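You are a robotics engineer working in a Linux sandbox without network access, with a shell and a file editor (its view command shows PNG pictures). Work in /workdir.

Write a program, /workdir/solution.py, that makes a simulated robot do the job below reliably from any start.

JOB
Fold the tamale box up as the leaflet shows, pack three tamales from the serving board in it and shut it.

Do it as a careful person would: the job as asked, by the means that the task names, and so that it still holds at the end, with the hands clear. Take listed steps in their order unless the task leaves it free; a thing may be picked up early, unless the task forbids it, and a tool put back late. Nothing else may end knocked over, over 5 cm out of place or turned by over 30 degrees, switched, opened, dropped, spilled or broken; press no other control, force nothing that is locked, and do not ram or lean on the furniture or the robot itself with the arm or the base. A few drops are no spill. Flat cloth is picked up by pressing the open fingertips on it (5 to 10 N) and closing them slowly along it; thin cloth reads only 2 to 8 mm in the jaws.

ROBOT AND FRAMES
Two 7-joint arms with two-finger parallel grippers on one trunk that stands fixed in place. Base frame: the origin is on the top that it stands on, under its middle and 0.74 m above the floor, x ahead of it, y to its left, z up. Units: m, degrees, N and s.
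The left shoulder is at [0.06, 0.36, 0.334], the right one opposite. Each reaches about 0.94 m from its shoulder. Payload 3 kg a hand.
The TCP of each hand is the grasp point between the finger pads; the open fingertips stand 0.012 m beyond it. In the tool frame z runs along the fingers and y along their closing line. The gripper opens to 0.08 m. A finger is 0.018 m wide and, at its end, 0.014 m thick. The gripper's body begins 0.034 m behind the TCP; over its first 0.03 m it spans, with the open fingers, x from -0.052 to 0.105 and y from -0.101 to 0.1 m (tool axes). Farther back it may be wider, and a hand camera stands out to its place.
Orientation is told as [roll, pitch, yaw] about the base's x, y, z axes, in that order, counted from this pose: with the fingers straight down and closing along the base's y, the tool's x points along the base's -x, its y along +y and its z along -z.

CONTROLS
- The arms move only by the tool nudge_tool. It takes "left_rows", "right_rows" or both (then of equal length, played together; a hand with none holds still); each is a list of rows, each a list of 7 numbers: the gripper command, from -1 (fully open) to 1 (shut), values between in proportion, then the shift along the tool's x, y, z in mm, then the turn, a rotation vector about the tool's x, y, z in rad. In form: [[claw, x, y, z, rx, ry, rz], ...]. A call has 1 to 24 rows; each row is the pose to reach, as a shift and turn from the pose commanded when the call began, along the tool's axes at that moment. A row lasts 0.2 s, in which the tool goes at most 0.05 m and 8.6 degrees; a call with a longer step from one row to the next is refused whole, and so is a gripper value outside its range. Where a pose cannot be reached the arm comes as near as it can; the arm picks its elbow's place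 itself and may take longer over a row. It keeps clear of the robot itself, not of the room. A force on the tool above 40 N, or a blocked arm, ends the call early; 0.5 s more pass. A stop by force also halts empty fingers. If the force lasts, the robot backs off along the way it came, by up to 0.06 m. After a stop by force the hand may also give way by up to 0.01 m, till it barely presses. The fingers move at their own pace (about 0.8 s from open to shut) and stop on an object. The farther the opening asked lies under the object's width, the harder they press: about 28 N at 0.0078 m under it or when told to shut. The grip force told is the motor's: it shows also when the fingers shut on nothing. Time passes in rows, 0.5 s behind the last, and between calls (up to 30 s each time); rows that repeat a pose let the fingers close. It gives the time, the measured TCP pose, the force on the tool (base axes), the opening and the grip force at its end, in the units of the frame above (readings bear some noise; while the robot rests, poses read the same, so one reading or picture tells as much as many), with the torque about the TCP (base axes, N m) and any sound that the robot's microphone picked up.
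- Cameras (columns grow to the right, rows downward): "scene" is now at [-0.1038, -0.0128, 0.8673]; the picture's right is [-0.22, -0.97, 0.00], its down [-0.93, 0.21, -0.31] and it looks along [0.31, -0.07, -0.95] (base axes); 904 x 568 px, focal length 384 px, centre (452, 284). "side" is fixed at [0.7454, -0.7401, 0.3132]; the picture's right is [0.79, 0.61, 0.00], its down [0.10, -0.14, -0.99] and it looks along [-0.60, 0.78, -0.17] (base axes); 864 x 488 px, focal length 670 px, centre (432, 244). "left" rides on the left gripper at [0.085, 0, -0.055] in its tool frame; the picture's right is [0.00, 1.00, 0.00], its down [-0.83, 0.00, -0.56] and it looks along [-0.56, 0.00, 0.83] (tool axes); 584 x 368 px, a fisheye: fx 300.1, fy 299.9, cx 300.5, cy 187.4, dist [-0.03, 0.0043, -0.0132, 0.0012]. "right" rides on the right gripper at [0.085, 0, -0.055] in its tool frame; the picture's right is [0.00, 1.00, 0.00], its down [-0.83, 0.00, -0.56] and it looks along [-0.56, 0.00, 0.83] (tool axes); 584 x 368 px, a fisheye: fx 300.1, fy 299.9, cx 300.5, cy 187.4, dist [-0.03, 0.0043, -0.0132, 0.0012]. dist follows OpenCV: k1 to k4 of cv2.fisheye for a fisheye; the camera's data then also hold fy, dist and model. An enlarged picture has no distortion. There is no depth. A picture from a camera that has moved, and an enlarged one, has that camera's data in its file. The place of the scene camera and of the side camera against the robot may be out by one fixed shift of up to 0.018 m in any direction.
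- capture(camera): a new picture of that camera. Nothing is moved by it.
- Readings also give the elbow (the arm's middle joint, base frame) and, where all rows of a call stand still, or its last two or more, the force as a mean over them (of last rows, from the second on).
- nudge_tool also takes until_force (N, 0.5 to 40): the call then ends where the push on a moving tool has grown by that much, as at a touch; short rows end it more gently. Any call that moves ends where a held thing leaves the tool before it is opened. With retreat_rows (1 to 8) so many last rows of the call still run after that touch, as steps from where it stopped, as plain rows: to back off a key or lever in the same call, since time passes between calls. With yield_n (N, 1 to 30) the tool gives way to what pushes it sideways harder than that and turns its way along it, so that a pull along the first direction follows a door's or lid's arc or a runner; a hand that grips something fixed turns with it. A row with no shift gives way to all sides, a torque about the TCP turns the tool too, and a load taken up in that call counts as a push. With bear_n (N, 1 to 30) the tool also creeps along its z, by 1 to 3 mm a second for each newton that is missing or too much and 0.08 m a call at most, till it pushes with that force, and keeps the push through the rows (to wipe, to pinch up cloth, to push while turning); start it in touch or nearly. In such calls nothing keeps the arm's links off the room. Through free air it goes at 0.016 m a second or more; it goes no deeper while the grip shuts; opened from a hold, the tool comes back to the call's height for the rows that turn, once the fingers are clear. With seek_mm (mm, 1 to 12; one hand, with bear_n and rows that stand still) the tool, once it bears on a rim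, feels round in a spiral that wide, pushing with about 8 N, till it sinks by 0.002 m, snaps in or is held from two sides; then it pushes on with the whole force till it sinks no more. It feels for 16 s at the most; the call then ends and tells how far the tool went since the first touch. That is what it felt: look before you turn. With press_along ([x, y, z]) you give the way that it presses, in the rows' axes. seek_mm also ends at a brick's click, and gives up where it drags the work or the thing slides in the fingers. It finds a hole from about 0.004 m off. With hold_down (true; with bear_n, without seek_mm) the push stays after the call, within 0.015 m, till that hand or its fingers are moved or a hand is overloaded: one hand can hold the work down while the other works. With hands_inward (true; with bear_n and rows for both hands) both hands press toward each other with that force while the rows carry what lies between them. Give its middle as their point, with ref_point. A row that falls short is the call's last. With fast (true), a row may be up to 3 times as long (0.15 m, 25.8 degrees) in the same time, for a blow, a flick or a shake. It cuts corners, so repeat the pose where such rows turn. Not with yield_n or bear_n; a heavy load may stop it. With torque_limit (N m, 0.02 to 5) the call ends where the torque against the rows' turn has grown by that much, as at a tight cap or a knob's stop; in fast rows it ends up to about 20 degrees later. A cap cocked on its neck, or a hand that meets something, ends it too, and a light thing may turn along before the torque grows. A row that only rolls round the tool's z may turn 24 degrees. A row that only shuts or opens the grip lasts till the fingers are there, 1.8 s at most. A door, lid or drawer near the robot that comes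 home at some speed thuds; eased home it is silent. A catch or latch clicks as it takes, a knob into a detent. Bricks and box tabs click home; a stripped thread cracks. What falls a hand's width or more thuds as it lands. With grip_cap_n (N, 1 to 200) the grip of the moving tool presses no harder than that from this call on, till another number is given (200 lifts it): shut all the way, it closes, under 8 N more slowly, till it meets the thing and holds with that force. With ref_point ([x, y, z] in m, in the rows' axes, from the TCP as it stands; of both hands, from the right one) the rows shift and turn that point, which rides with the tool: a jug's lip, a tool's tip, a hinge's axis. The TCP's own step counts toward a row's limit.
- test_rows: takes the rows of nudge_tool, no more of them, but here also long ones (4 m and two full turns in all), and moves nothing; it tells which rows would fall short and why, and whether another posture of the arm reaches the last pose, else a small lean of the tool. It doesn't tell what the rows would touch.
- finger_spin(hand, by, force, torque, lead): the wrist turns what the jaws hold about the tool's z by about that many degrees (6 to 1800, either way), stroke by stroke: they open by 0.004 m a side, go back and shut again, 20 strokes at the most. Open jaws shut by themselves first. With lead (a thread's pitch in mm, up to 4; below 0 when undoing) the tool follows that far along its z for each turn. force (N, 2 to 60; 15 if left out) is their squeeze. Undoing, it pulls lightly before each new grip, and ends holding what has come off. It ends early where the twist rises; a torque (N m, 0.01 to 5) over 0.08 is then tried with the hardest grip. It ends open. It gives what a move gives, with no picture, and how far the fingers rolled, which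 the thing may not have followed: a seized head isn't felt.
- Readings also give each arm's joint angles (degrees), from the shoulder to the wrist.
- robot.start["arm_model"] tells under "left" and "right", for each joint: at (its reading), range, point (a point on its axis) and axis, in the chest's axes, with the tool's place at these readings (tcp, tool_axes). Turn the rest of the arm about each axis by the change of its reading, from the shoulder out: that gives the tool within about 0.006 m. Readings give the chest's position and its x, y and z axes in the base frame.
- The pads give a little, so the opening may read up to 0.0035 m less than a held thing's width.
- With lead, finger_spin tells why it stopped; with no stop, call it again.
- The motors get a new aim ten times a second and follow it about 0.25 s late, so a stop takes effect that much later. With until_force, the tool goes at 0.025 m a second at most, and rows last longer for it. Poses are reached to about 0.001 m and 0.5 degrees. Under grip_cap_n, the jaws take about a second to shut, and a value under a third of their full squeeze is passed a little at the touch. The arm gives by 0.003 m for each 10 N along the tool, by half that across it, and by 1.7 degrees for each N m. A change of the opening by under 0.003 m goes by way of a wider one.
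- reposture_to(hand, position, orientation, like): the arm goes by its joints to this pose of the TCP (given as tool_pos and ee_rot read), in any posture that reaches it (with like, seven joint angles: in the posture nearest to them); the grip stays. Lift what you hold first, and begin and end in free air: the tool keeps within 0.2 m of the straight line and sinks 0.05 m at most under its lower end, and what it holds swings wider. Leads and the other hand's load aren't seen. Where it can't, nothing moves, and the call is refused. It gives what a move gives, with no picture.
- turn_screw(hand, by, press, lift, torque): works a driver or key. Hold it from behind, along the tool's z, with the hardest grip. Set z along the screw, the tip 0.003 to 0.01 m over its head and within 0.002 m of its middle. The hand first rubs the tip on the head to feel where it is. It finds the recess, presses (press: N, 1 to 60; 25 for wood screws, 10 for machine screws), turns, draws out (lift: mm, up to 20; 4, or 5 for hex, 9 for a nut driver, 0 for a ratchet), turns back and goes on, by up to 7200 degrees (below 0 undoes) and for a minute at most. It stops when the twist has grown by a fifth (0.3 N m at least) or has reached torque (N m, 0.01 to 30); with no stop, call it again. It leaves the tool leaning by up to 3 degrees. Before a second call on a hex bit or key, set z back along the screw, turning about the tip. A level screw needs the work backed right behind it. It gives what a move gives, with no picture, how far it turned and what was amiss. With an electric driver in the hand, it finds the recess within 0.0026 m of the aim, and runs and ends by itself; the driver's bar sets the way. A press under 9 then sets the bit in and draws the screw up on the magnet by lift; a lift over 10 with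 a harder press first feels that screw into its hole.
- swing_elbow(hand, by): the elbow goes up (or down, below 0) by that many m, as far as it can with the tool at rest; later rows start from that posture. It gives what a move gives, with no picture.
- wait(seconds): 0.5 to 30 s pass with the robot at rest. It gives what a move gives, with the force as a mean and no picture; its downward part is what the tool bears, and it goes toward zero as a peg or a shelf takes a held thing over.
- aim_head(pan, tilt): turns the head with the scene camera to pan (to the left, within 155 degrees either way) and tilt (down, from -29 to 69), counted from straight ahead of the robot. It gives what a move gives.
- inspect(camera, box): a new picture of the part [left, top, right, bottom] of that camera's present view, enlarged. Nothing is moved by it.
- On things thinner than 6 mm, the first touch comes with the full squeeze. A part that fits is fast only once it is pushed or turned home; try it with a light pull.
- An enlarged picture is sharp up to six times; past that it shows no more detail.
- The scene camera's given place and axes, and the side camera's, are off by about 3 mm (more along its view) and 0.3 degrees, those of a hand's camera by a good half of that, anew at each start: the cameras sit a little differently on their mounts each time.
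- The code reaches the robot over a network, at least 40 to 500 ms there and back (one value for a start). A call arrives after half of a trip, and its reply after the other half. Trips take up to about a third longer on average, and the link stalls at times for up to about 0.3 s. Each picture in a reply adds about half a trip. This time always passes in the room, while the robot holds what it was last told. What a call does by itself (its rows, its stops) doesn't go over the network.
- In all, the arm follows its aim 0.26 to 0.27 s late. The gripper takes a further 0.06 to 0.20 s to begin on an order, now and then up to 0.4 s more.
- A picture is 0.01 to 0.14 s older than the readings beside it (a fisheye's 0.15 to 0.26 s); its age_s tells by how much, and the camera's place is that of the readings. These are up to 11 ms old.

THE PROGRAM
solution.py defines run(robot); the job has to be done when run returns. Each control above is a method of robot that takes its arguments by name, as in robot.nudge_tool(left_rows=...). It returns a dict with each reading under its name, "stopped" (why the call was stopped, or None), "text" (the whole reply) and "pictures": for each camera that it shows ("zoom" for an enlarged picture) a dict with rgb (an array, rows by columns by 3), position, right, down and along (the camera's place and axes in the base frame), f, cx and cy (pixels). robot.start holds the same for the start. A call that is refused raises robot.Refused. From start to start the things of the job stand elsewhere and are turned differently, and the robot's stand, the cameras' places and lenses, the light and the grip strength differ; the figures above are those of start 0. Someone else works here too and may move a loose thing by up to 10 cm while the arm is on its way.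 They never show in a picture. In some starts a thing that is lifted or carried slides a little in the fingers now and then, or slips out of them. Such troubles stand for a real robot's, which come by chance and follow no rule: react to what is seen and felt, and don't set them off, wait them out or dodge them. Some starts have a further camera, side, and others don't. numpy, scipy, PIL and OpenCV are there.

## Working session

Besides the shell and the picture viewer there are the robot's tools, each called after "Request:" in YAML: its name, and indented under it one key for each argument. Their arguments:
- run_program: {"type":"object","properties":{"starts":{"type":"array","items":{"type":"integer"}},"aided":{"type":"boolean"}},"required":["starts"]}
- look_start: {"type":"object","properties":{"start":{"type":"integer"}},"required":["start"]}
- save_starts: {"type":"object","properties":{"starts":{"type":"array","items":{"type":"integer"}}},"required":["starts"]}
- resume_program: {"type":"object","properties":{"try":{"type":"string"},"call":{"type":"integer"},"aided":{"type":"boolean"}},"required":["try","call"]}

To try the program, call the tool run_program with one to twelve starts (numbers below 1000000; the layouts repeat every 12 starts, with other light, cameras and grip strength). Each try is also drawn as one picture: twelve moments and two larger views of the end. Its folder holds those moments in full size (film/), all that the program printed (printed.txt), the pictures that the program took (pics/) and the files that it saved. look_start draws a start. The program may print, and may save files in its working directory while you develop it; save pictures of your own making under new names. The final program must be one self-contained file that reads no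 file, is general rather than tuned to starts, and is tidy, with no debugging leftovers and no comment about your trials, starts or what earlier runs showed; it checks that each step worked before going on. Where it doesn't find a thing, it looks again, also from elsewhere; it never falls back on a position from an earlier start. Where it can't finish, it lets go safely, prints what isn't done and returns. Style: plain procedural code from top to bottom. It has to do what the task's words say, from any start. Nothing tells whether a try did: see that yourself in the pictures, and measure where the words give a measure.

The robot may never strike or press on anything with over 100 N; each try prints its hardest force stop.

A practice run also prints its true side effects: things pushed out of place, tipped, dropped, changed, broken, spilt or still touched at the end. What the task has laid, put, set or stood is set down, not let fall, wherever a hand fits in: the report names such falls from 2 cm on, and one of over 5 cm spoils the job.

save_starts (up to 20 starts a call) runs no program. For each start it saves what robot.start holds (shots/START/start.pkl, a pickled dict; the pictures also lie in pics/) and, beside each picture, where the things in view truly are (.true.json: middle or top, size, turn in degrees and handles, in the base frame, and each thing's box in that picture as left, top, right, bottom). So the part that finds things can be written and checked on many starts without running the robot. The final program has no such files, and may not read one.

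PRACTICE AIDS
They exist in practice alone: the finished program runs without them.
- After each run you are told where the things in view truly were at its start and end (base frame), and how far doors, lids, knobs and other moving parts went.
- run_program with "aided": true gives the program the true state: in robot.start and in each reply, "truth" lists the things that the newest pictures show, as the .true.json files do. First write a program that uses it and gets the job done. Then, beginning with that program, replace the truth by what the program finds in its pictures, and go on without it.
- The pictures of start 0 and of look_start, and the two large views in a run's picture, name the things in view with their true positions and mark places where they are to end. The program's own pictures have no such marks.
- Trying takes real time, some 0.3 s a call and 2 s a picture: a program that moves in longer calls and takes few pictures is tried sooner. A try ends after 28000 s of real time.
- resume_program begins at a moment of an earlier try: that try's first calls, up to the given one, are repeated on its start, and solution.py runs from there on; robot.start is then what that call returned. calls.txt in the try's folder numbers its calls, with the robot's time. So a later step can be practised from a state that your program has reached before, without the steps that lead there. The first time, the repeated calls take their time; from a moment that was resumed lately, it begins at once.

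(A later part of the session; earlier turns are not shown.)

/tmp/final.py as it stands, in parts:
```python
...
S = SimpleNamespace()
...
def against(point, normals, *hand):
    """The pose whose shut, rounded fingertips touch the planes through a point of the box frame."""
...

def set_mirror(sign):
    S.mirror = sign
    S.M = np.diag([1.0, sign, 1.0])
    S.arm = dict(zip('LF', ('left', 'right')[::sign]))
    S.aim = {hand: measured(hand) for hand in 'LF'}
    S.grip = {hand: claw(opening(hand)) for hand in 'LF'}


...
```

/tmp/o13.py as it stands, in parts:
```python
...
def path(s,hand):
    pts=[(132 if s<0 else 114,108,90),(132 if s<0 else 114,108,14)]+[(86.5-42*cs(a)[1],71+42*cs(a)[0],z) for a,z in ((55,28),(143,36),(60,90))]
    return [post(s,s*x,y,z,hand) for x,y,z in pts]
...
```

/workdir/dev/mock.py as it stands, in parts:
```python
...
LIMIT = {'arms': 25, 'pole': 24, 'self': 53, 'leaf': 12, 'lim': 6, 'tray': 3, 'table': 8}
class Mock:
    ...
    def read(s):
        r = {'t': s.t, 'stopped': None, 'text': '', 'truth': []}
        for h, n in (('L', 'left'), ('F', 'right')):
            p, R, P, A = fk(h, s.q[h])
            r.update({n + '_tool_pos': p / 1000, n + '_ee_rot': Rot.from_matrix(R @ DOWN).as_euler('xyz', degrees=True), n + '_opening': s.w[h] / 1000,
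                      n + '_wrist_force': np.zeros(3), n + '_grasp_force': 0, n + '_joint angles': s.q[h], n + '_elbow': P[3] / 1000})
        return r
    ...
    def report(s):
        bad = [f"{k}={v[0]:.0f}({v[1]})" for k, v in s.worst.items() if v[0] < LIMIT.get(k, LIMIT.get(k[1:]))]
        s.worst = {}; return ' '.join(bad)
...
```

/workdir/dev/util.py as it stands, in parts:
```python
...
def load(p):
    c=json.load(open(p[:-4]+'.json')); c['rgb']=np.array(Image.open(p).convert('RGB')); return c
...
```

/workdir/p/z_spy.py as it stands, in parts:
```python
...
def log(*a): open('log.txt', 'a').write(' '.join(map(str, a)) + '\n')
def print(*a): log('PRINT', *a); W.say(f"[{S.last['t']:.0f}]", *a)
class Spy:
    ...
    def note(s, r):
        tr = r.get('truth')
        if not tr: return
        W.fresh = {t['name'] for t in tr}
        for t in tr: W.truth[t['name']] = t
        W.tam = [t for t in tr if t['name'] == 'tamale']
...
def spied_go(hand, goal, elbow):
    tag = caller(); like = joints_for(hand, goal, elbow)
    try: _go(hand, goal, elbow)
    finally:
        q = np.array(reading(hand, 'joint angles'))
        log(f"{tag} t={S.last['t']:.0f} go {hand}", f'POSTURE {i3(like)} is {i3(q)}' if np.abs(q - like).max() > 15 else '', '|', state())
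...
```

```bash
cd /workdir; c(){ cut -c1-140; }; echo "# 47"; grep -E "back=|tamales #" runs/085_start47/log.txt | sed -n '/raise_back/,$p' | head -16 | c; echo "# 39"; sed -n '/== raise the front/,/== roll/p' runs/085_start39/log.txt | grep -v " go [LF]  |  box" | head -24| c; echo "# 41"; grep -B3 "PRINT Trying to crease" runs/085_start41/log.txt | c; echo "# pinch results"; grep -h -m1 "^pinch:913" runs/085_*/log.txt | c
```

```text
# 47
raise_back:1289 t=621 L=68,306,191 f=-1,0,0 w=75.7 | back=33 box=350,-271,20 up=68 tilt=1
   measure #58 S share=0.91 err [-0.1 -0.2 0.7] back=34(33) cpu=0.7
   tamales #59 154,-194,3 72,-194,6 206,-194,-6 | true 154,-195,0,22 206,-195,-7,22 72,-195,5,22
   tamales #60 206,-198,-6 178,-164,-84 | true 154,-195,0,22 206,-195,-7,22 72,-195,5,22
   tamales #62 152,-196,3 72,-196,6 206,-198,-3 | true 206,-199,-3,22 151,-196,0,22 72,-196,5,22
   tamales #63 208,-200,-3 176,-228,75 178,-168,-84 | true 206,-199,-3,22 151,-196,0,22 72,-196,5,22
lay_tamale:1014 t=690 L=37,2,10 f=0,0,1 w=33.5 | back=32 box=245,-42,-2
   tamales #67 138,-192,-6 72,-196,6 276,-40,-3 | true 281,-41,-1,13 138,-193,-5,22 71,-196,5,22
   tamales #68 140,-194,-3 | true 281,-41,-1,13 138,-193,-5,22 71,-196,5,22
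   tamales #72 72,-196,6 204,-38,-3 276,-40,-3 | true 281,-41,-1,13 208,-38,-1,13 71,-196,5,22
   tamales #75 72,-196,6 | true 299,-41,-1,13 192,-38,0,13 71,-196,5,22
   tamales #79 188,-38,0 296,-40,3 240,-38,-3 | true 301,-40,0,13 190,-38,0,13 245,-38,-1,13
   measure #83 S share=0.22 err [5.6 -70.2 0.4] F=90(89) back=97(31) lid=107(85) cpu=2.1
   measure #83 S share=0.06 err [-24.0 -28.7 -44.4] F=110(89) back=33(31) lid=93(85) cpu=2.0
   measure #84 S share=0.25 err [7.0 -128.5 0.5] F=89(89) back=0(31) lid=2(85) cpu=1.2
   measure #84 S share=0.45 err [-11.2 10.8 -89.5] F=85(89) back=117(31) lid=21(85) cpu=1.7
# 39
== raise the front t=279.1
raise_front:1146 t=284 F=-15,-151,15 f=1,-0,0 w=65.7 |  box=226,132,16
raise_front:1147 t=288 F=-15,-127,39 f=-1,-3,-0 w=2.7 | front=7 rim=72 inner=10 box=225,132,16
raise_front:1150 t=292 F=-15,-77,91 f=0,-3,-1 w=2.7 | N=70 Ffe=89 Nfe=87 front=82 rim=14 inner=-7 back=2 box=225,132,15 up=3 tilt=2
raise_front:1151 t=297 F=-14,-174,50 f=0,0,1 w=0.2 | Ffe=85 Nfe=63 front=38 rim=35 box=226,131,16 tilt=1
   measure #31 SLF share=0.20 err [-4.9 14.0 0.6 -1.5 1.0] front=28(38) cpu=1.5
PRINT Trying to raise the front: the box does not lie in the fingers as it should.
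withdraw:992 t=300 F=-14,-174,50 f=0,0,0 w=11.8 |  box=226,131,16 tilt=1
withdraw:993 t=303 F=-13,-175,110 f=0,-0,0 w=11.8 |  box=226,131,16 tilt=1
withdraw:996 t=303 F=-14,-175,117 f=-1,-0,-0 w=11.8 |  box=226,131,16 tilt=1
let_go:1030 t=307 go F  | Nbe=-9 box=226,131,16 tilt=1
release:945 t=309 L=96,48,21 f=0,-0,0 w=60.3 | F=64 Ffe=65 box=222,130,16
   SHORT right row 3 (row 3: joint 4 at its end (1 is at the shoulder); short by 0.005 m and 0.0 degrees)
release:946 t=311 L=96,48,56 f=-0,-0,1 w=60.3 |  box=222,130,16
PRINT While letting go: a pose is out of reach.
withdraw:992 t=312 L=96,48,56 f=-0,0,0 w=72.2 |  box=222,130,16
   SHORT right row 1 (row 1: joint 4 at its end (1 is at the shoulder); short by 0.006 m and 0.0 degrees)
withdraw:993 t=313 L=96,47,58 f=1,0,0 w=72.2 |  box=222,130,16
PRINT While letting go: a pose is out of reach.
withdraw:992 t=314 L=96,47,58 f=0,-0,0 w=79.7 |  box=222,130,16
withdraw:993 t=316 L=97,47,116 f=-0,-1,0 w=79.7 |  box=222,130,16
withdraw:996 t=317 L=97,47,116 f=-0,0,0 w=79.7 |  box=222,130,16
   measure #32 S share=0.74 err [-0.7 -0.6 0.0] F=66(64) front=37(37) cpu=1.4
pinch:908 t=322 L=127,26,270 f=0,0,0 w=72.1 |  box=222,130,16
# 41
   measure #21 SL share=0.85 err [-0.2 -0.6 -0.1]  cpu=0.2
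pinch:911 t=154 L=101,-45,18 f=0,-0,-0 w=71.6 |  box=167,124,2
pinch:913 t=158 L=86,-45,28 f=-2,2,12 w=12.7 | F=58 box=145,123,1
PRINT Trying to crease the far wall: the far wall is not between the fingers.
# pinch results
pinch:913 t=142 L=86,-45,25 f=-0,-0,1 w=3.0 | F=90 box=157,108,0
pinch:913 t=174 L=86,-45,25 f=0,-0,0 w=2.6 | F=89 box=160,116,8
pinch:913 t=186 L=86,-45,26 f=-0,-0,0 w=6.0 | F=78 box=156,118,7
pinch:913 t=118 L=87,-44,25 f=0,0,1 w=2.8 | F=88 box=172,114,4 tilt=1
pinch:913 t=167 L=87,-45,25 f=-0,0,0 w=2.6 | F=89 box=165,112,7
pinch:913 t=158 L=86,-45,28 f=-2,2,12 w=12.7 | F=58 box=145,123,1
pinch:913 t=172 L=86,-45,25 f=0,-0,0 w=2.9 | F=89 box=165,120,3
pinch:913 t=171 L=86,-45,25 f=-0,-0,1 w=3.2 | F=88 box=161,117,7
pinch:913 t=126 L=86,-45,25 f=-0,0,0 w=3.0 | F=88 box=166,115,-3
pinch:913 t=170 L=86,-45,26 f=-0,-0,1 w=2.8 | F=89 box=167,117,11
pinch:913 t=122 L=87,-45,26 f=0,0,0 w=2.9 | F=89 box=172,116,6
pinch:913 t=122 L=86,-45,25 f=-0,0,1 w=2.4 | F=89 box=166,119,9
```

```bash
cd /workdir; for s in 36 38 39 40 43 45 46; do grep -h -A1 "STOP.*limit" runs/085_start$s/log.txt | grep -v "STOP\|^--" | cut -c1-110 | sed "s/^/$s /"; done; sed -n 1,200p v/mock2.py | head -70
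```

```text
36 slide_blank:810 t=65 F=19,-18,3 f=-1,-2,10 w=79.7 |  box=160,107,-3
36 roll_front:1164 t=337 F=-44,-56,37 f=1,-0,5 w=43.2 | N=90 Ffe=90 Nfe=90 Nbe=-11 rim=97 inner=21 box=224,134,14
38 raise_panel:863 t=233 F=-148,-15,3 f=-11,0,4 w=0.0 |  box=204,134,9
39 bear:830 t=253 L=86,48,22 f=-2,4,22 w=2.6 |  box=226,132,16
39 skim_table:838 t=265 F=-15,-211,0 f=-1,-0,0 w=0.0 |  box=226,132,16
39 roll_front:1164 t=375 F=-45,-58,49 f=1,-2,4 w=42.1 | N=89 Nfe=90 rim=89 inner=8 box=224,135,14
40 slide_blank:810 t=96 F=4,-18,3 f=-2,-3,9 w=80.0 |  box=165,112,7
40 move_tamale:1330 t=730 L=-16,-159,32 f=-5,-2,30 w=25.2 | MOVED serving board [3.0 1.0 0.0] box=246,-42,-2
43 skim_table:838 t=118 L=153,5,1 f=1,-0,1 w=0.0 |  box=164,118,7
45 roll_front:1164 t=369 F=-43,-55,36 f=-0,-0,4 w=44.0 | N=90 Ffe=90 Nfe=90 Nbe=-11 rim=97 inner=20 box=225,133,1
45 move_tamale:1330 t=768 L=-93,-157,32 f=7,7,33 w=25.8 | MOVED serving board [-1.0 2.0 0.0] box=246,-44,-2
46 raise_far_wall:1053 t=105 F=-53,-5,85 f=0,0,-0 w=80.0 |  box=172,116,6
"""kinematic dry run of the final code with stubbed vision"""
import sys,pickle; sys.path.insert(0,'/workdir/dev')
import mock, numpy as np
from scipy.spatial.transform import Rotation as Rot
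def between(a, b, t): return a[0] + (b[0] - a[0]) * t, a[1] @ Rot.from_rotvec(Rot.from_matrix(a[1].T @ b[1]).as_rotvec() * t).as_matrix()
mock.between=between; mock.DOWN=np.diag([-1.,1,-1])
exec(open('/tmp/final.py').read())
robot=mock.Mock(372); robot.start['arm_model']=pickle.load(open('/workdir/shots/0/start.pkl','rb'))['arm_model']
def caller():
    f = sys._getframe(2)
    while f.f_code.co_name in ('move_one', 'grip', 'move', 'go', 'aside', 'lift', 'carry'): f = f.f_back
    return f'{f.f_code.co_name}:{f.f_lineno}'
_move,_go=move,go
def move(**k):
    _move(**k); bad=robot.report()
    if bad: print(caller(),bad)
def go(*a):
    _go(*a); bad=robot.report()
    if bad: print(caller(),'go',bad)
def find_blank(): place((139,133,6))
look=close_look=lambda *a:None
calibrate=lambda v:True
LEAF=[None,(340,200,0)]
find_leaflet=lambda v:LEAF.pop()
def locate(*a): pass
follow_slip=locate
has_moved=lambda h:False
_opening=opening
def opening(h):
    w=_opening(h); return 33.5 if abs(w-24)<.01 else max(w,2.6)
TAM=[({1,-1,0},[]),({1,-1},[(75,-195,0)]),({1},[(155,-195,0)]),(set(),[(235,-195,0)])]
sort_tamales=TAM.pop
find_tamales=lambda v,x,y,r:[(x,y,0)]
def bear(h,n): move_one(h,[shifted(S.aim[h],z=-3)])
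_achieve=achieve
def achieve(what,step,least):
    print('==',what,int(robot.t)); S.clicks=2; _achieve(what,step,least)
    if len(sys.argv)>1 and sys.argv[1]=='letgo': print('  let_go'); let_go()
run(robot)
```

```bash
cd /workdir; for d in runs/085_*; do python3 - $d <<'P'
import sys,re
L=open(sys.argv[1]+'/log.txt').read().split('\n'); st={}
for l in L:
    if '|' in l and not l.startswith(' '):
        if l.startswith('shut:1405'): print(sys.argv[1][-2:],'before',{k:st.get(k) for k in('back','lid','flap')},l[15:].split(' box')[0],end=' ')
        if l.startswith('shut:1406'): print('//',l.split('|')[1].split('box')[0]);break
        st.update(dict(re.findall(r'(\w+)=(-?\d+) ',l.split('|')[1])))
P
done; grep -n "shut\|780\.\|784\.\|790\." runs/085_start47/calls.txt | head; ls runs/085_start47/film
```

```text
36 before {'back': '32', 'lid': '10', 'flap': '57'}  L=15,254,84 f=0,1,-0 w=0.0 |  //  back=90 lid=9 
37 before {'back': '32', 'lid': '10', 'flap': '60'}  L=14,252,90 f=-0,1,0 w=0.2 |  //  back=90 lid=9 
39 before {'back': '32', 'lid': '10', 'flap': '58'}  L=15,254,87 f=-0,1,0 w=0.0 |  //  back=90 lid=8 
40 before {'back': '32', 'lid': '10', 'flap': '60'}  L=16,251,93 f=1,-0,1 w=0.0 |  //  back=90 lid=9 
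41 before {'back': '34', 'lid': '10', 'flap': '63'}  L=14,251,91 f=-1,-1,0 w=0.0 |  //  lid=9 
42 before {'back': '32', 'lid': '10', 'flap': '61'}  L=15,251,90 f=0,1,0 w=0.0 |  //  back=90 lid=8 
43 before {'back': '31', 'lid': '10', 'flap': '59'}  L=15,254,87 f=0,1,0 w=0.0 |  //  back=90 lid=9 
44 before {'back': '32', 'lid': '10', 'flap': '59'}  L=14,252,89 f=-1,-0,0 w=0.1 |  //  back=90 lid=9 
45 before {'back': '30', 'lid': '10', 'flap': '55'}  L=15,257,79 f=-0,0,1 w=0.0 |  //  back=90 lid=9 
46 before {'back': '32', 'lid': '10', 'flap': '59'}  L=16,252,88 f=1,0,-0 w=0.0 |  //  back=90 lid=9 
47 before {'back': '32', 'lid': '10', 'flap': '57'}  L=15,250,94 f=-1,6,3 w=0.3 | flap=92 //  lid=60 flap=62 
379:379 784.1 s nudge_tool
381:381 790.2 s nudge_tool
00_0s.png
01_39s.png
02_74s.png
03_98s.png
04_146s.png
05_211s.png
06_304s.png
07_425s.png
08_585s.png
09_686s.png
10_801s.png
11_895s.png
```

```bash
cd /workdir; export OMP_NUM_THREADS=1; wc -l dev/mock.py; cat dev/mock.py; python3 v/mock2.py | sed -n '/near wing/,/the flap/p;/pack three/,$p' | cut -c1-170
```

```text
106 dev/mock.py
"""kinematic stand-in: python3 dev/mock.py eN [foot] ; prints clearances per tagged move (canonical frame, m=+1)"""
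import sys; sys.path.insert(0, '/workdir/dev')
from kin import *
HAND = np.array([[0, y, -57, 23] for y in np.linspace(-77, 77, 9)] + [[0, y, -82, 28] for y in np.linspace(-72, 72, 7)] + [[-36, 0, -60, 17], [90, 0, -62, 16], [65, 0, -72, 9], [40, 0, -82, 12], [-30, -30, -125, 28]], float)
def parts(h, q, w=0):
    p, R, P, A = fk(h, q); out = {}
    def cap(n, a, b, r): out[n] = np.array([np.r_[x, r] for x in np.linspace(a, b, max(2, int(np.linalg.norm(b - a) / 22)))])
    u = (P[2] - P[1]) / np.linalg.norm(P[2] - P[1]); f = A[4] * np.sign(A[4] @ (P[4] - P[3])); side = -A[5] if h == 'L' else A[5]
    cap('col', P[0] - [0, 0, 300], P[0], 62); cap('l2', P[1] - 60 * A[1], P[1] + 60 * A[1], 60); cap('l3', P[1], P[2] - 70 * u, 60)
    cap('elb', P[3] - 55 * A[3], P[3] + 55 * A[3], 58); cap('fore', P[4] - 310 * f, P[4] - 210 * f, 58)
    cap('strip', P[4] - 200 * f + 70 * side, P[4] - 60 * f + 80 * side, 28); cap('wrist', P[4] + 70 * side, P[4] - 10 * side, 50)
    z = R[:, 2]; cap('l7', p - 260 * z, p - 140 * z, 44)
    H = np.vstack([HAND[:-1], [[0, s * (w / 2 + 7), zz, 9] for s in (1, -1) for zz in (3, -12, -26)]])
    out['hand'] = np.c_[H[:, :3] @ R.T + p, H[:, 3]]
    return out
def flat(d, keys=None):
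    keys = keys or list(d); return np.vstack([d[k] for k in keys]), sum(([k] * len(d[k]) for k in keys), [])
def near(a, b):
    D = np.linalg.norm(a[0][:, None, :3] - b[0][None, :, :3], axis=2) - a[0][:, None, 3] - b[0][None, :, 3]
    i, j = np.unravel_index(D.argmin(), D.shape); return D[i, j], a[1][i] + '/' + b[1][j]
POLES = (np.vstack([np.c_[np.linspace([0, 0, 0], [-104, s * 20, 867], 45), np.full(45, 13)] for s in (1, -1)] + [[[0, 0, z, 37] for z in (10, 35, 60, 85)]]), [''] * 94)
TRAY = {'box': None}
RIM = np.array([[x, -72, 50, 4] for x in np.linspace(-87, 87, 16)] + [[s * 86.5, y, 52, 2] for s in (1, -1) for y in np.linspace(-70, 72, 14)], float)
def clear(q, w, foot, hands='LF'):
    d = {h: parts(h, q[h], w[h]) for h in 'LF'}; a = {h: flat(d[h]) for h in 'LF'}
    out = {'arms': near(a['L'], a['F'])}
    for h in hands:
        out[h + 'pole'] = near(a[h], POLES)
        out[h + 'self'] = near(flat(d[h], ['strip', 'wrist', 'l7', 'hand']), flat(d[h], ['col', 'l2', 'l3']))
        b = a[h][0]; zc = np.clip((b[:, 2] + 0.5 * (b[:, 0] - foot)) / 1.25, 0, 265)
        e = np.linalg.norm(b[:, :3] - np.c_[foot + 0.5 * zc, np.clip(b[:, 1], -40, 420), zc], axis=1) * np.where((b[:, 0] > foot + 0.5 * b[:, 2]) & (b[:, 2] < 265) & (b[:, 1] > -40), -1, 1) - b[:, 3]
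        out[h + 'leaf'] = (e.min(), a[h][1][e.argmin()])
        if TRAY['box'] is not None:
            bx = TRAY['box'](); c_, s_ = np.cos(np.radians(bx[2])), np.sin(np.radians(bx[2])); rim = RIM.copy(); rim[:, :2] = RIM[:, :2] @ [[c_, s_], [-s_, c_]] + bx[:2]
            body = d[h]['hand'][:20]; out[h + 'tray'] = near((body, ['body'] * 16 + ['black', 'cam', 'arm', 'arm']), (rim, [''] * len(rim)))
        out[h + 'table'] = ((d[h]['hand'][:20, 2] - d[h]['hand'][:20, 3]).min(), '')
        m = np.minimum(q[h] - LO, HI - q[h]); out[h + 'lim'] = (m.min(), f'j{m.argmin() + 1}')
    return out
LIMIT = {'arms': 25, 'pole': 24, 'self': 53, 'leaf': 12, 'lim': 6, 'tray': 3, 'table': 8}
class Mock:
    class Refused(Exception): pass
    def __init__(s, foot=350):
        s.q = {'L': np.array([25.11, 8.71, 4.27, 111.68, -0.74, 59.64, 29.68]), 'F': np.array([1.94, -18.21, 4.53, 147.43, 1.82, 50.75, 5.11])}
        s.w = {'L': 80, 'F': 80}; s.t = 0; s.foot = foot; s.worst = {}; s.start = s.read()
    def read(s):
        r = {'t': s.t, 'stopped': None, 'text': '', 'truth': []}
        for h, n in (('L', 'left'), ('F', 'right')):
            p, R, P, A = fk(h, s.q[h])
            r.update({n + '_tool_pos': p / 1000, n + '_ee_rot': Rot.from_matrix(R @ DOWN).as_euler('xyz', degrees=True), n + '_opening': s.w[h] / 1000,
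                      n + '_wrist_force': np.zeros(3), n + '_grasp_force': 0, n + '_joint angles': s.q[h], n + '_elbow': P[3] / 1000})
        return r
    def note(s, hands):
        for k, v in clear(s.q, s.w, s.foot, hands).items():
            if k not in s.worst or v[0] < s.worst[k][0]: s.worst[k] = v
    def nudge_tool(s, left_rows=None, right_rows=None, **kw):
        rows = {h: r for h, r in (('L', left_rows), ('F', right_rows)) if r}; base = {h: fk(h, s.q[h])[:2] for h in rows}; last = None
        for i in range(len(next(iter(rows.values())))):
            for h in rows:
                r = rows[h][i]; p, R = base[h]; goal = (p + R @ r[1:4], R @ Rot.from_rotvec(r[4:]).as_matrix()); cur = fk(h, s.q[h])[:2]
                n = 1 + int(np.linalg.norm(goal[0] - cur[0]) / 15)
                for t in np.linspace(0, 1, n + 1)[1:]:
                    q = ik(h, between(cur, goal, t), s.q[h])
                    if q is None: s.worst[h + 'lim'] = (-99, 'ik')
                    else: s.q[h] = q
                s.w[h] = (1 - r[0]) * 40
            s.t += 0.2
            qq = np.r_[s.q['L'], s.q['F']]
            if last is None or np.abs(qq - last).max() > 1.5: s.note(list(rows)); last = qq
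        s.note(list(rows)); s.t += 0.9
        return s.read()
    def wait(s, seconds): s.t += seconds + 0.5; return s.read()
    def capture(s, camera): return s.read()
    def swing_elbow(s, hand, by):
        h = 'L' if hand == 'left' else 'F'; goal = fk(h, s.q[h])[:2]; z = lambda q: fk(h, q)[2][3][2]; want = z(s.q[h]) + 1000 * by
        prev = None; extra = {}
        for k in range(150):
            v = np.linalg.svd(jac(h, s.q[h])[2])[2][-1]; v = v * (np.sign(v[6] - v[4]) * -np.sign(by) if prev is None else np.sign(v @ prev)); prev = v
            q = ik(h, goal, s.q[h] + 3 * v)
            if (z(s.q[h]) - want) * np.sign(by) > -5: break
            if by > 0 and z(q) < z(s.q[h]) + 0.15 * (abs(v[0]) < 0.6): extra = {'out of reach': 1}; break
            s.q[h] = q
            if k % 3 == 0: s.note([h])
        s.t += 1.3; return {**s.read(), **extra}
    def reposture_to(s, hand, position, orientation, like):
        h = 'L' if hand == 'left' else 'F'; goal = (1000 * np.array(position), Rot.from_euler('xyz', orientation, degrees=True).as_matrix() @ DOWN)
        q1 = ik(h, goal, like); q0 = s.q[h]
        a = fk(h, q0)[0]; dev = np.zeros(3)
        for t in np.linspace(0, 1, 20):
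            s.q[h] = q0 + t * (q1 - q0); s.note([h]); d = fk(h, s.q[h])[0] - a - t * (goal[0] - a); dev = max(dev, d, key=np.linalg.norm)
        if np.linalg.norm(dev) > 40: print('   wander', np.round(dev))
        s.t += 4; return s.read()
    def report(s):
        bad = [f"{k}={v[0]:.0f}({v[1]})" for k, v in s.worst.items() if v[0] < LIMIT.get(k, LIMIT.get(k[1:]))]
        s.worst = {}; return ' '.join(bad)
if __name__ == '__main__':
    exec(open('/workdir/dev/base.py').read()); exec(open('/workdir/dev/ops.py').read()); exec(open(f'/workdir/dev/{sys.argv[1]}.py').read())
    def show(tag, hands):
        bad = S.robot.report()
        if bad or (tag and len(sys.argv) > 3): print(f"{tag:8s} t={S.last['t']:.0f}", *[f"{h}{np.round(measured(h)[0]).astype(int).tolist()} q{np.round(S.robot.q[h]).astype(int).tolist()}".replace(', ', ',') for h in hands], '!!' * bool(bad), bad)
    def aided_begin(robot): begin(robot, 1); S.box = np.array([139, 133, 6.0]); S.mock = True; S.foot = robot.foot
    def locate(): pass
    def posture(h): pass
    def snap(*a): pass
    real_slide = slide
    def slide(goal, *a): real_slide(goal, *a); S.box = S.box + (goal - S.box) / 1.1
    main(Mock(float(sys.argv[2]) if len(sys.argv) > 2 else 350))
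== fold the near wing 488
   wander [38. 14.  4.]
fold_near_wing:1220 go arms=13(l2/l7)
skim_table:835 arms=12(l2/l7)
skim_table:836 arms=23(l2/l7)
raise_panel:863 arms=25(l2/l7)
raise_panel:869 arms=24(l2/l7)
raise_panel:869 arms=24(l2/l7)
raise_panel:873 arms=16(l2/l7)
raise_panel:875 arms=9(l2/l7)
raise_panel:876 arms=16(l2/l7)
raise_panel:878 arms=18(l2/l7)
raise_panel:881 arms=15(hand/hand)
raise_panel:884 arms=14(hand/hand)
raise_panel:888 arms=17(l2/l7)
fold_near_wing:1222 arms=17(l2/l7)
   wander [38. 13.  4.]
== fold the far wing 563
   wander [38. 13.  4.]
raise_panel:881 arms=12(hand/l7)
raise_panel:884 arms=10(hand/hand)
raise_panel:888 arms=14(hand/l7)
== fold the flap 638
== pack three tamales 733
   wander [ 13.  -3. -52.]
   wander [-36. -11. -76.]
   wander [ 23. -12. -53.]
   wander [-41. -20. -78.]
   wander [  9. -31.  70.]
   wander [-35. -14. -73.]
== shut the box 833
   wander [52.  6.  7.]
shut:1404 go Llim=3(j4)
shut:1405 Llim=3(j4)
shut:1406 Llim=2(j4)
shut:1415 Fself=50(strip/l2)
   wander [-69. -16. -95.]
The box is folded, packed with three tamales and shut.
```

```bash
cd /workdir; cat > v/mk.py <<'E'
"""harness: kinematic run of single steps"""
import sys,pickle; sys.path.insert(0,'/workdir/dev')
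import mock, numpy as np
from scipy.spatial.transform import Rotation as Rot
def between(a, b, t): return a[0] + (b[0] - a[0]) * t, a[1] @ Rot.from_rotvec(Rot.from_matrix(a[1].T @ b[1]).as_rotvec() * t).as_matrix()
mock.between=between; mock.DOWN=np.diag([-1.,1,-1]); mock.print=lambda *a:None
SRC=open('/tmp/final.py').read()
def fresh(subs=(),box=(176,-22,-3),**angles):
    src=SRC
    for a,b in subs:
        assert a in src,a
        src=src.replace(a,b)
    g={}; exec(src,g); S=g['S']
    robot=mock.Mock(365); robot.start['arm_model']=pickle.load(open('/workdir/shots/0/start.pkl','rb'))['arm_model']
    S.robot,S.last,S.hold,S.clicks=robot,robot.start,None,2
    S.box=dict.fromkeys((*g['POSE'],*g['PANELS']),0.0); S.box.update(angles); g['place'](box); g['set_mirror'](1)
    g.update(look=lambda *a:None,close_look=lambda *a:None,locate=lambda *a:None,follow_slip=lambda *a:None,has_moved=lambda h:False)
    o=g['opening']; g['opening']=lambda h:33.5 if abs(o(h)-24)<.01 else max(o(h),2.6)
    g['bear']=lambda h,n:None
    g['aside']('L'); g['aside']('F'); robot.report()
    return g,robot
def worst(robot,keys=None):
    w=robot.worst; robot.worst={}
    return ' '.join(f"{k}={v[0]:.0f}({v[1]})" for k,v in w.items() if v[0]<mock.LIMIT.get(k,mock.LIMIT.get(k[1:]))+8)
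E
cat > /tmp/nw.py <<'E'
import sys; sys.path.insert(0,'/workdir/v')
from mk import *
for y,l1,l2,eF,eL in [(206,2,4,38,29),(206,-3,0,38,29),(206,-3,2,38,29),(198,-1,2,38,29),(206,2,4,38,22),(206,2,4,38,36),(198,-2,1,42,29),(198,-2,1,42,24)]:
    g,r=fresh([("against([-131, 206, 80], [-X, Z], 90, 0, 2), 38",f"against([-131, {y}, 60], [-X, Z], 90, 0, {l1}), {eF}"),("'near_wing', 206, 44, (90, 0, 2), (90, -28, 4)",f"'near_wing', {y}, 44, (90, 0, {l1}), (90, -28, {l2})"),("-50, 16, -15), 29",f"-50, 16, -15), {eL}")])
    g['fold_near_wing'](); print(y,l1,l2,eF,eL,worst(r))
E
export OMP_NUM_THREADS=1; time python3 /tmp/nw.py
```

```text
206 2 4 38 29 arms=10(l2/l7) Llim=10(j4) Ftable=11() Flim=12(j4)
206 -3 0 38 29 arms=18(hand/hand) Llim=10(j4) Fpole=28(wrist/) Ftable=11() Flim=12(j4)
206 -3 2 38 29 arms=16(hand/hand) Llim=10(j4) Fpole=32(wrist/) Ftable=11() Flim=12(j4)
198 -1 2 38 29 arms=16(hand/hand) Llim=10(j4) Fpole=26(wrist/) Ftable=11() Flim=12(j4)
206 2 4 38 22 arms=5(l2/l7) Llim=9(j4) Ftable=11() Flim=12(j4)
206 2 4 38 36 arms=14(hand/hand) Lself=59(strip/l2) Llim=12(j4) Ftable=11() Flim=12(j4)
198 -2 1 42 29 arms=15(hand/hand) Llim=10(j4) Fpole=25(wrist/) Ftable=11() Flim=12(j4)
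198 -2 1 42 24 arms=15(hand/hand) Llim=10(j4) Fpole=25(wrist/) Ftable=11() Flim=12(j4)
real	0m16.105s
user	0m13.821s
sys	0m0.263s
```

```bash
cd /workdir; cat > /tmp/tm.py <<'E'
import sys; sys.path.insert(0,'/workdir/v')
from mk import *
g,r=fresh(box=(245,-42,-2)); g['go']('F',g['pose'](470,-400,280,30),15); r.report(); q0=dict(r.q)
def tryit(h,x,y,yaw,lx,ly,e):
    out=[]
    for z in (18,90):
        goal=g['pose'](x,y,z,yaw,lx,ly); r.q=dict(q0); q=g['joints_for'](h,goal,e); r.q[h]=q; r.w[h]=58
        if np.linalg.norm(g['chain'](h,q)[0]-goal[0])>1: return 'ik'
        r.note([h])
    return worst(r)
for x in (64,14,-15):
  for a in [('L',-90,0,7,10),('L',-90,0,7,25),('L',-90,0,7,40),('L',-90,0,-10,25),('L',-90,12,0,25),('F',90,0,20,0),('F',90,0,20,-20),('F',90,0,30,0),('F',-90,0,10,0),('F',-90,0,20,0),('F',-90,0,20,20)]:
    print(x,a,tryit(a[0],x,-195,*a[1:]))
E
export OMP_NUM_THREADS=1; time python3 /tmp/tm.py
```

```text
64 ('L', -90, 0, 7, 10) Lpole=19(wrist/)
64 ('L', -90, 0, 7, 25) 
64 ('L', -90, 0, 7, 40) 
64 ('L', -90, 0, -10, 25) arms=-27(l7/l2)
64 ('L', -90, 12, 0, 25) 
64 ('F', 90, 0, 20, 0) Fself=28(hand/col) Flim=-10(j4)
64 ('F', 90, 0, 20, -20) Fself=24(wrist/l2) Flim=-8(j4)
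64 ('F', 90, 0, 30, 0) Fself=46(hand/col) Flim=-2(j4)
64 ('F', -90, 0, 10, 0) Fself=5(wrist/col) Flim=-60(j7)
64 ('F', -90, 0, 20, 0) Fself=46(wrist/col) Flim=-62(j7)
64 ('F', -90, 0, 20, 20) Fself=-20(strip/l2) Flim=-100(j7)
14 ('L', -90, 0, 7, 10) Lpole=-7(strip/)
14 ('L', -90, 0, 7, 25) Lpole=9(wrist/)
14 ('L', -90, 0, 7, 40) Lpole=22(wrist/)
14 ('L', -90, 0, -10, 25) arms=-32(l7/l2)
14 ('L', -90, 12, 0, 25) arms=13(l7/l2)
14 ('F', 90, 0, 20, 0) Fself=37(hand/col) Flim=-9(j4)
14 ('F', 90, 0, 20, -20) Fself=28(wrist/l2) Flim=-7(j4)
14 ('F', 90, 0, 30, 0) Fpole=12(l7/) Fself=54(hand/col) Flim=-2(j4)
14 ('F', -90, 0, 10, 0) Fself=1(wrist/col) Flim=-91(j7)
14 ('F', -90, 0, 20, 0) Fself=49(wrist/col) Flim=-68(j7)
14 ('F', -90, 0, 20, 20) Fself=-15(strip/l2) Flim=-107(j7)
-15 ('L', -90, 0, 7, 10) Lpole=-23(strip/)
-15 ('L', -90, 0, 7, 25) Lpole=-5(wrist/)
-15 ('L', -90, 0, 7, 40) Lpole=6(wrist/)
-15 ('L', -90, 0, -10, 25) arms=-21(l7/l2) Lpole=27(strip/)
-15 ('L', -90, 12, 0, 25) arms=9(l7/l2) Lpole=23(wrist/)
-15 ('F', 90, 0, 20, 0) Fself=52(hand/col) Flim=-8(j4)
-15 ('F', 90, 0, 20, -20) Fself=33(wrist/l2) Flim=-5(j4)
-15 ('F', 90, 0, 30, 0) Fpole=-2(l7/) Flim=-1(j4)
-15 ('F', -90, 0, 10, 0) Fself=-1(wrist/col) Flim=-106(j7)
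-15 ('F', -90, 0, 20, 0) Fself=56(wrist/col) Flim=-72(j7)
-15 ('F', -90, 0, 20, 20) Fself=-7(strip/l2) Flim=-111(j7)
real	0m3.928s
user	0m3.471s
sys	0m0.086s
```

```bash
cd /workdir; cat >> /tmp/tm.py <<'E'
E
sed -i '/^for x in (64/,$d' /tmp/tm.py; cat >> /tmp/tm.py <<'E'
import itertools
def score(x,y,yaw,lx,ly,e):
    for z in (18,90):
        goal=g['pose'](x,y,z,yaw,lx,ly); r.q=dict(q0); q=g['joints_for']('L',goal,e); r.q['L']=q; r.w['L']=58
        if np.linalg.norm(g['chain']('L',q)[0]-goal[0])>1: return -99,'ik'
        r.note(['L'])
    w=r.worst; s=min(w['arms'][0],w['Lpole'][0]-8,3*w['Llim'][0]); return round(s),worst(r)
for park in [(470,-400,280,30,15),(400,-480,280,30,15),(420,-300,280,30,15),(250,-620,280,0,15)]:
  g['go']('F',g['pose'](*park[:4]),park[4]); r.report(); q0=dict(r.q); print(park,np.round(q0['F']))
  for x in (14,-15):
    res=sorted([(*score(x,-195,-85,lx,ly,e),lx,ly,e) for lx in (0,6) for ly in (0,4,8) for e in (40,55,70)],reverse=True)
    print(' ',x,res[:3])
E
export OMP_NUM_THREADS=1; time python3 /tmp/tm.py
```

```text
(470, -400, 280, 30, 15) [-151.   25.  147.  146.  -16.   56.  -23.]
  14 [(31, '', 6, 8, 70), (31, '', 6, 8, 55), (26, 'arms=26(l7/l2)', 6, 4, 70)]
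  -15 [(19, 'arms=27(l7/l2) Lpole=27(wrist/)', 6, 4, 70), (18, 'arms=18(l7/l2) Lpole=28(wrist/)', 0, 0, 70), (18, 'arms=18(l7/l2) Lpole=26(wrist/)', 0, 0, 55)]
(400, -480, 280, 30, 15) [  5. -33. -24. 155. -15.  57. -37.]
  14 [(31, '', 6, 8, 70), (31, '', 6, 8, 55), (25, 'arms=25(l7/l2)', 0, 4, 70)]
  -15 [(20, 'arms=22(l7/l2) Lpole=28(wrist/)', 0, 0, 70), (19, 'arms=26(l7/l2) Lpole=27(wrist/)', 6, 4, 70), (18, 'arms=22(l7/l2) Lpole=26(wrist/)', 0, 0, 55)]
(420, -300, 280, 30, 15) [-146.   33.  156.  154.  -15.   57.   -8.]
  14 [(31, '', 6, 8, 70), (31, '', 6, 8, 55), (29, 'arms=29(l7/l2)', 6, 4, 70)]
  -15 [(19, 'arms=29(l7/l2) Lpole=27(wrist/)', 6, 4, 70), (19, 'arms=19(l7/l2) Lpole=28(wrist/)', 0, 0, 70), (18, 'arms=19(l7/l2) Lpole=26(wrist/)', 0, 0, 55)]
(250, -620, 280, 0, 15) [145.  41. 161. 161. -14.  60. -42.]
  14 [(35, '', 6, 4, 70), (33, '', 6, 4, 55), (32, 'arms=32(l7/l3)', 0, 0, 70)]
  -15 [(28, 'arms=33(l7/l3)', 6, 0, 70), (24, 'arms=33(l7/l3)', 6, 0, 55), (20, 'arms=31(l7/l3) Lpole=28(wrist/)', 0, 0, 70)]
real	0m14.589s
user	0m13.225s
sys	0m0.122s
```

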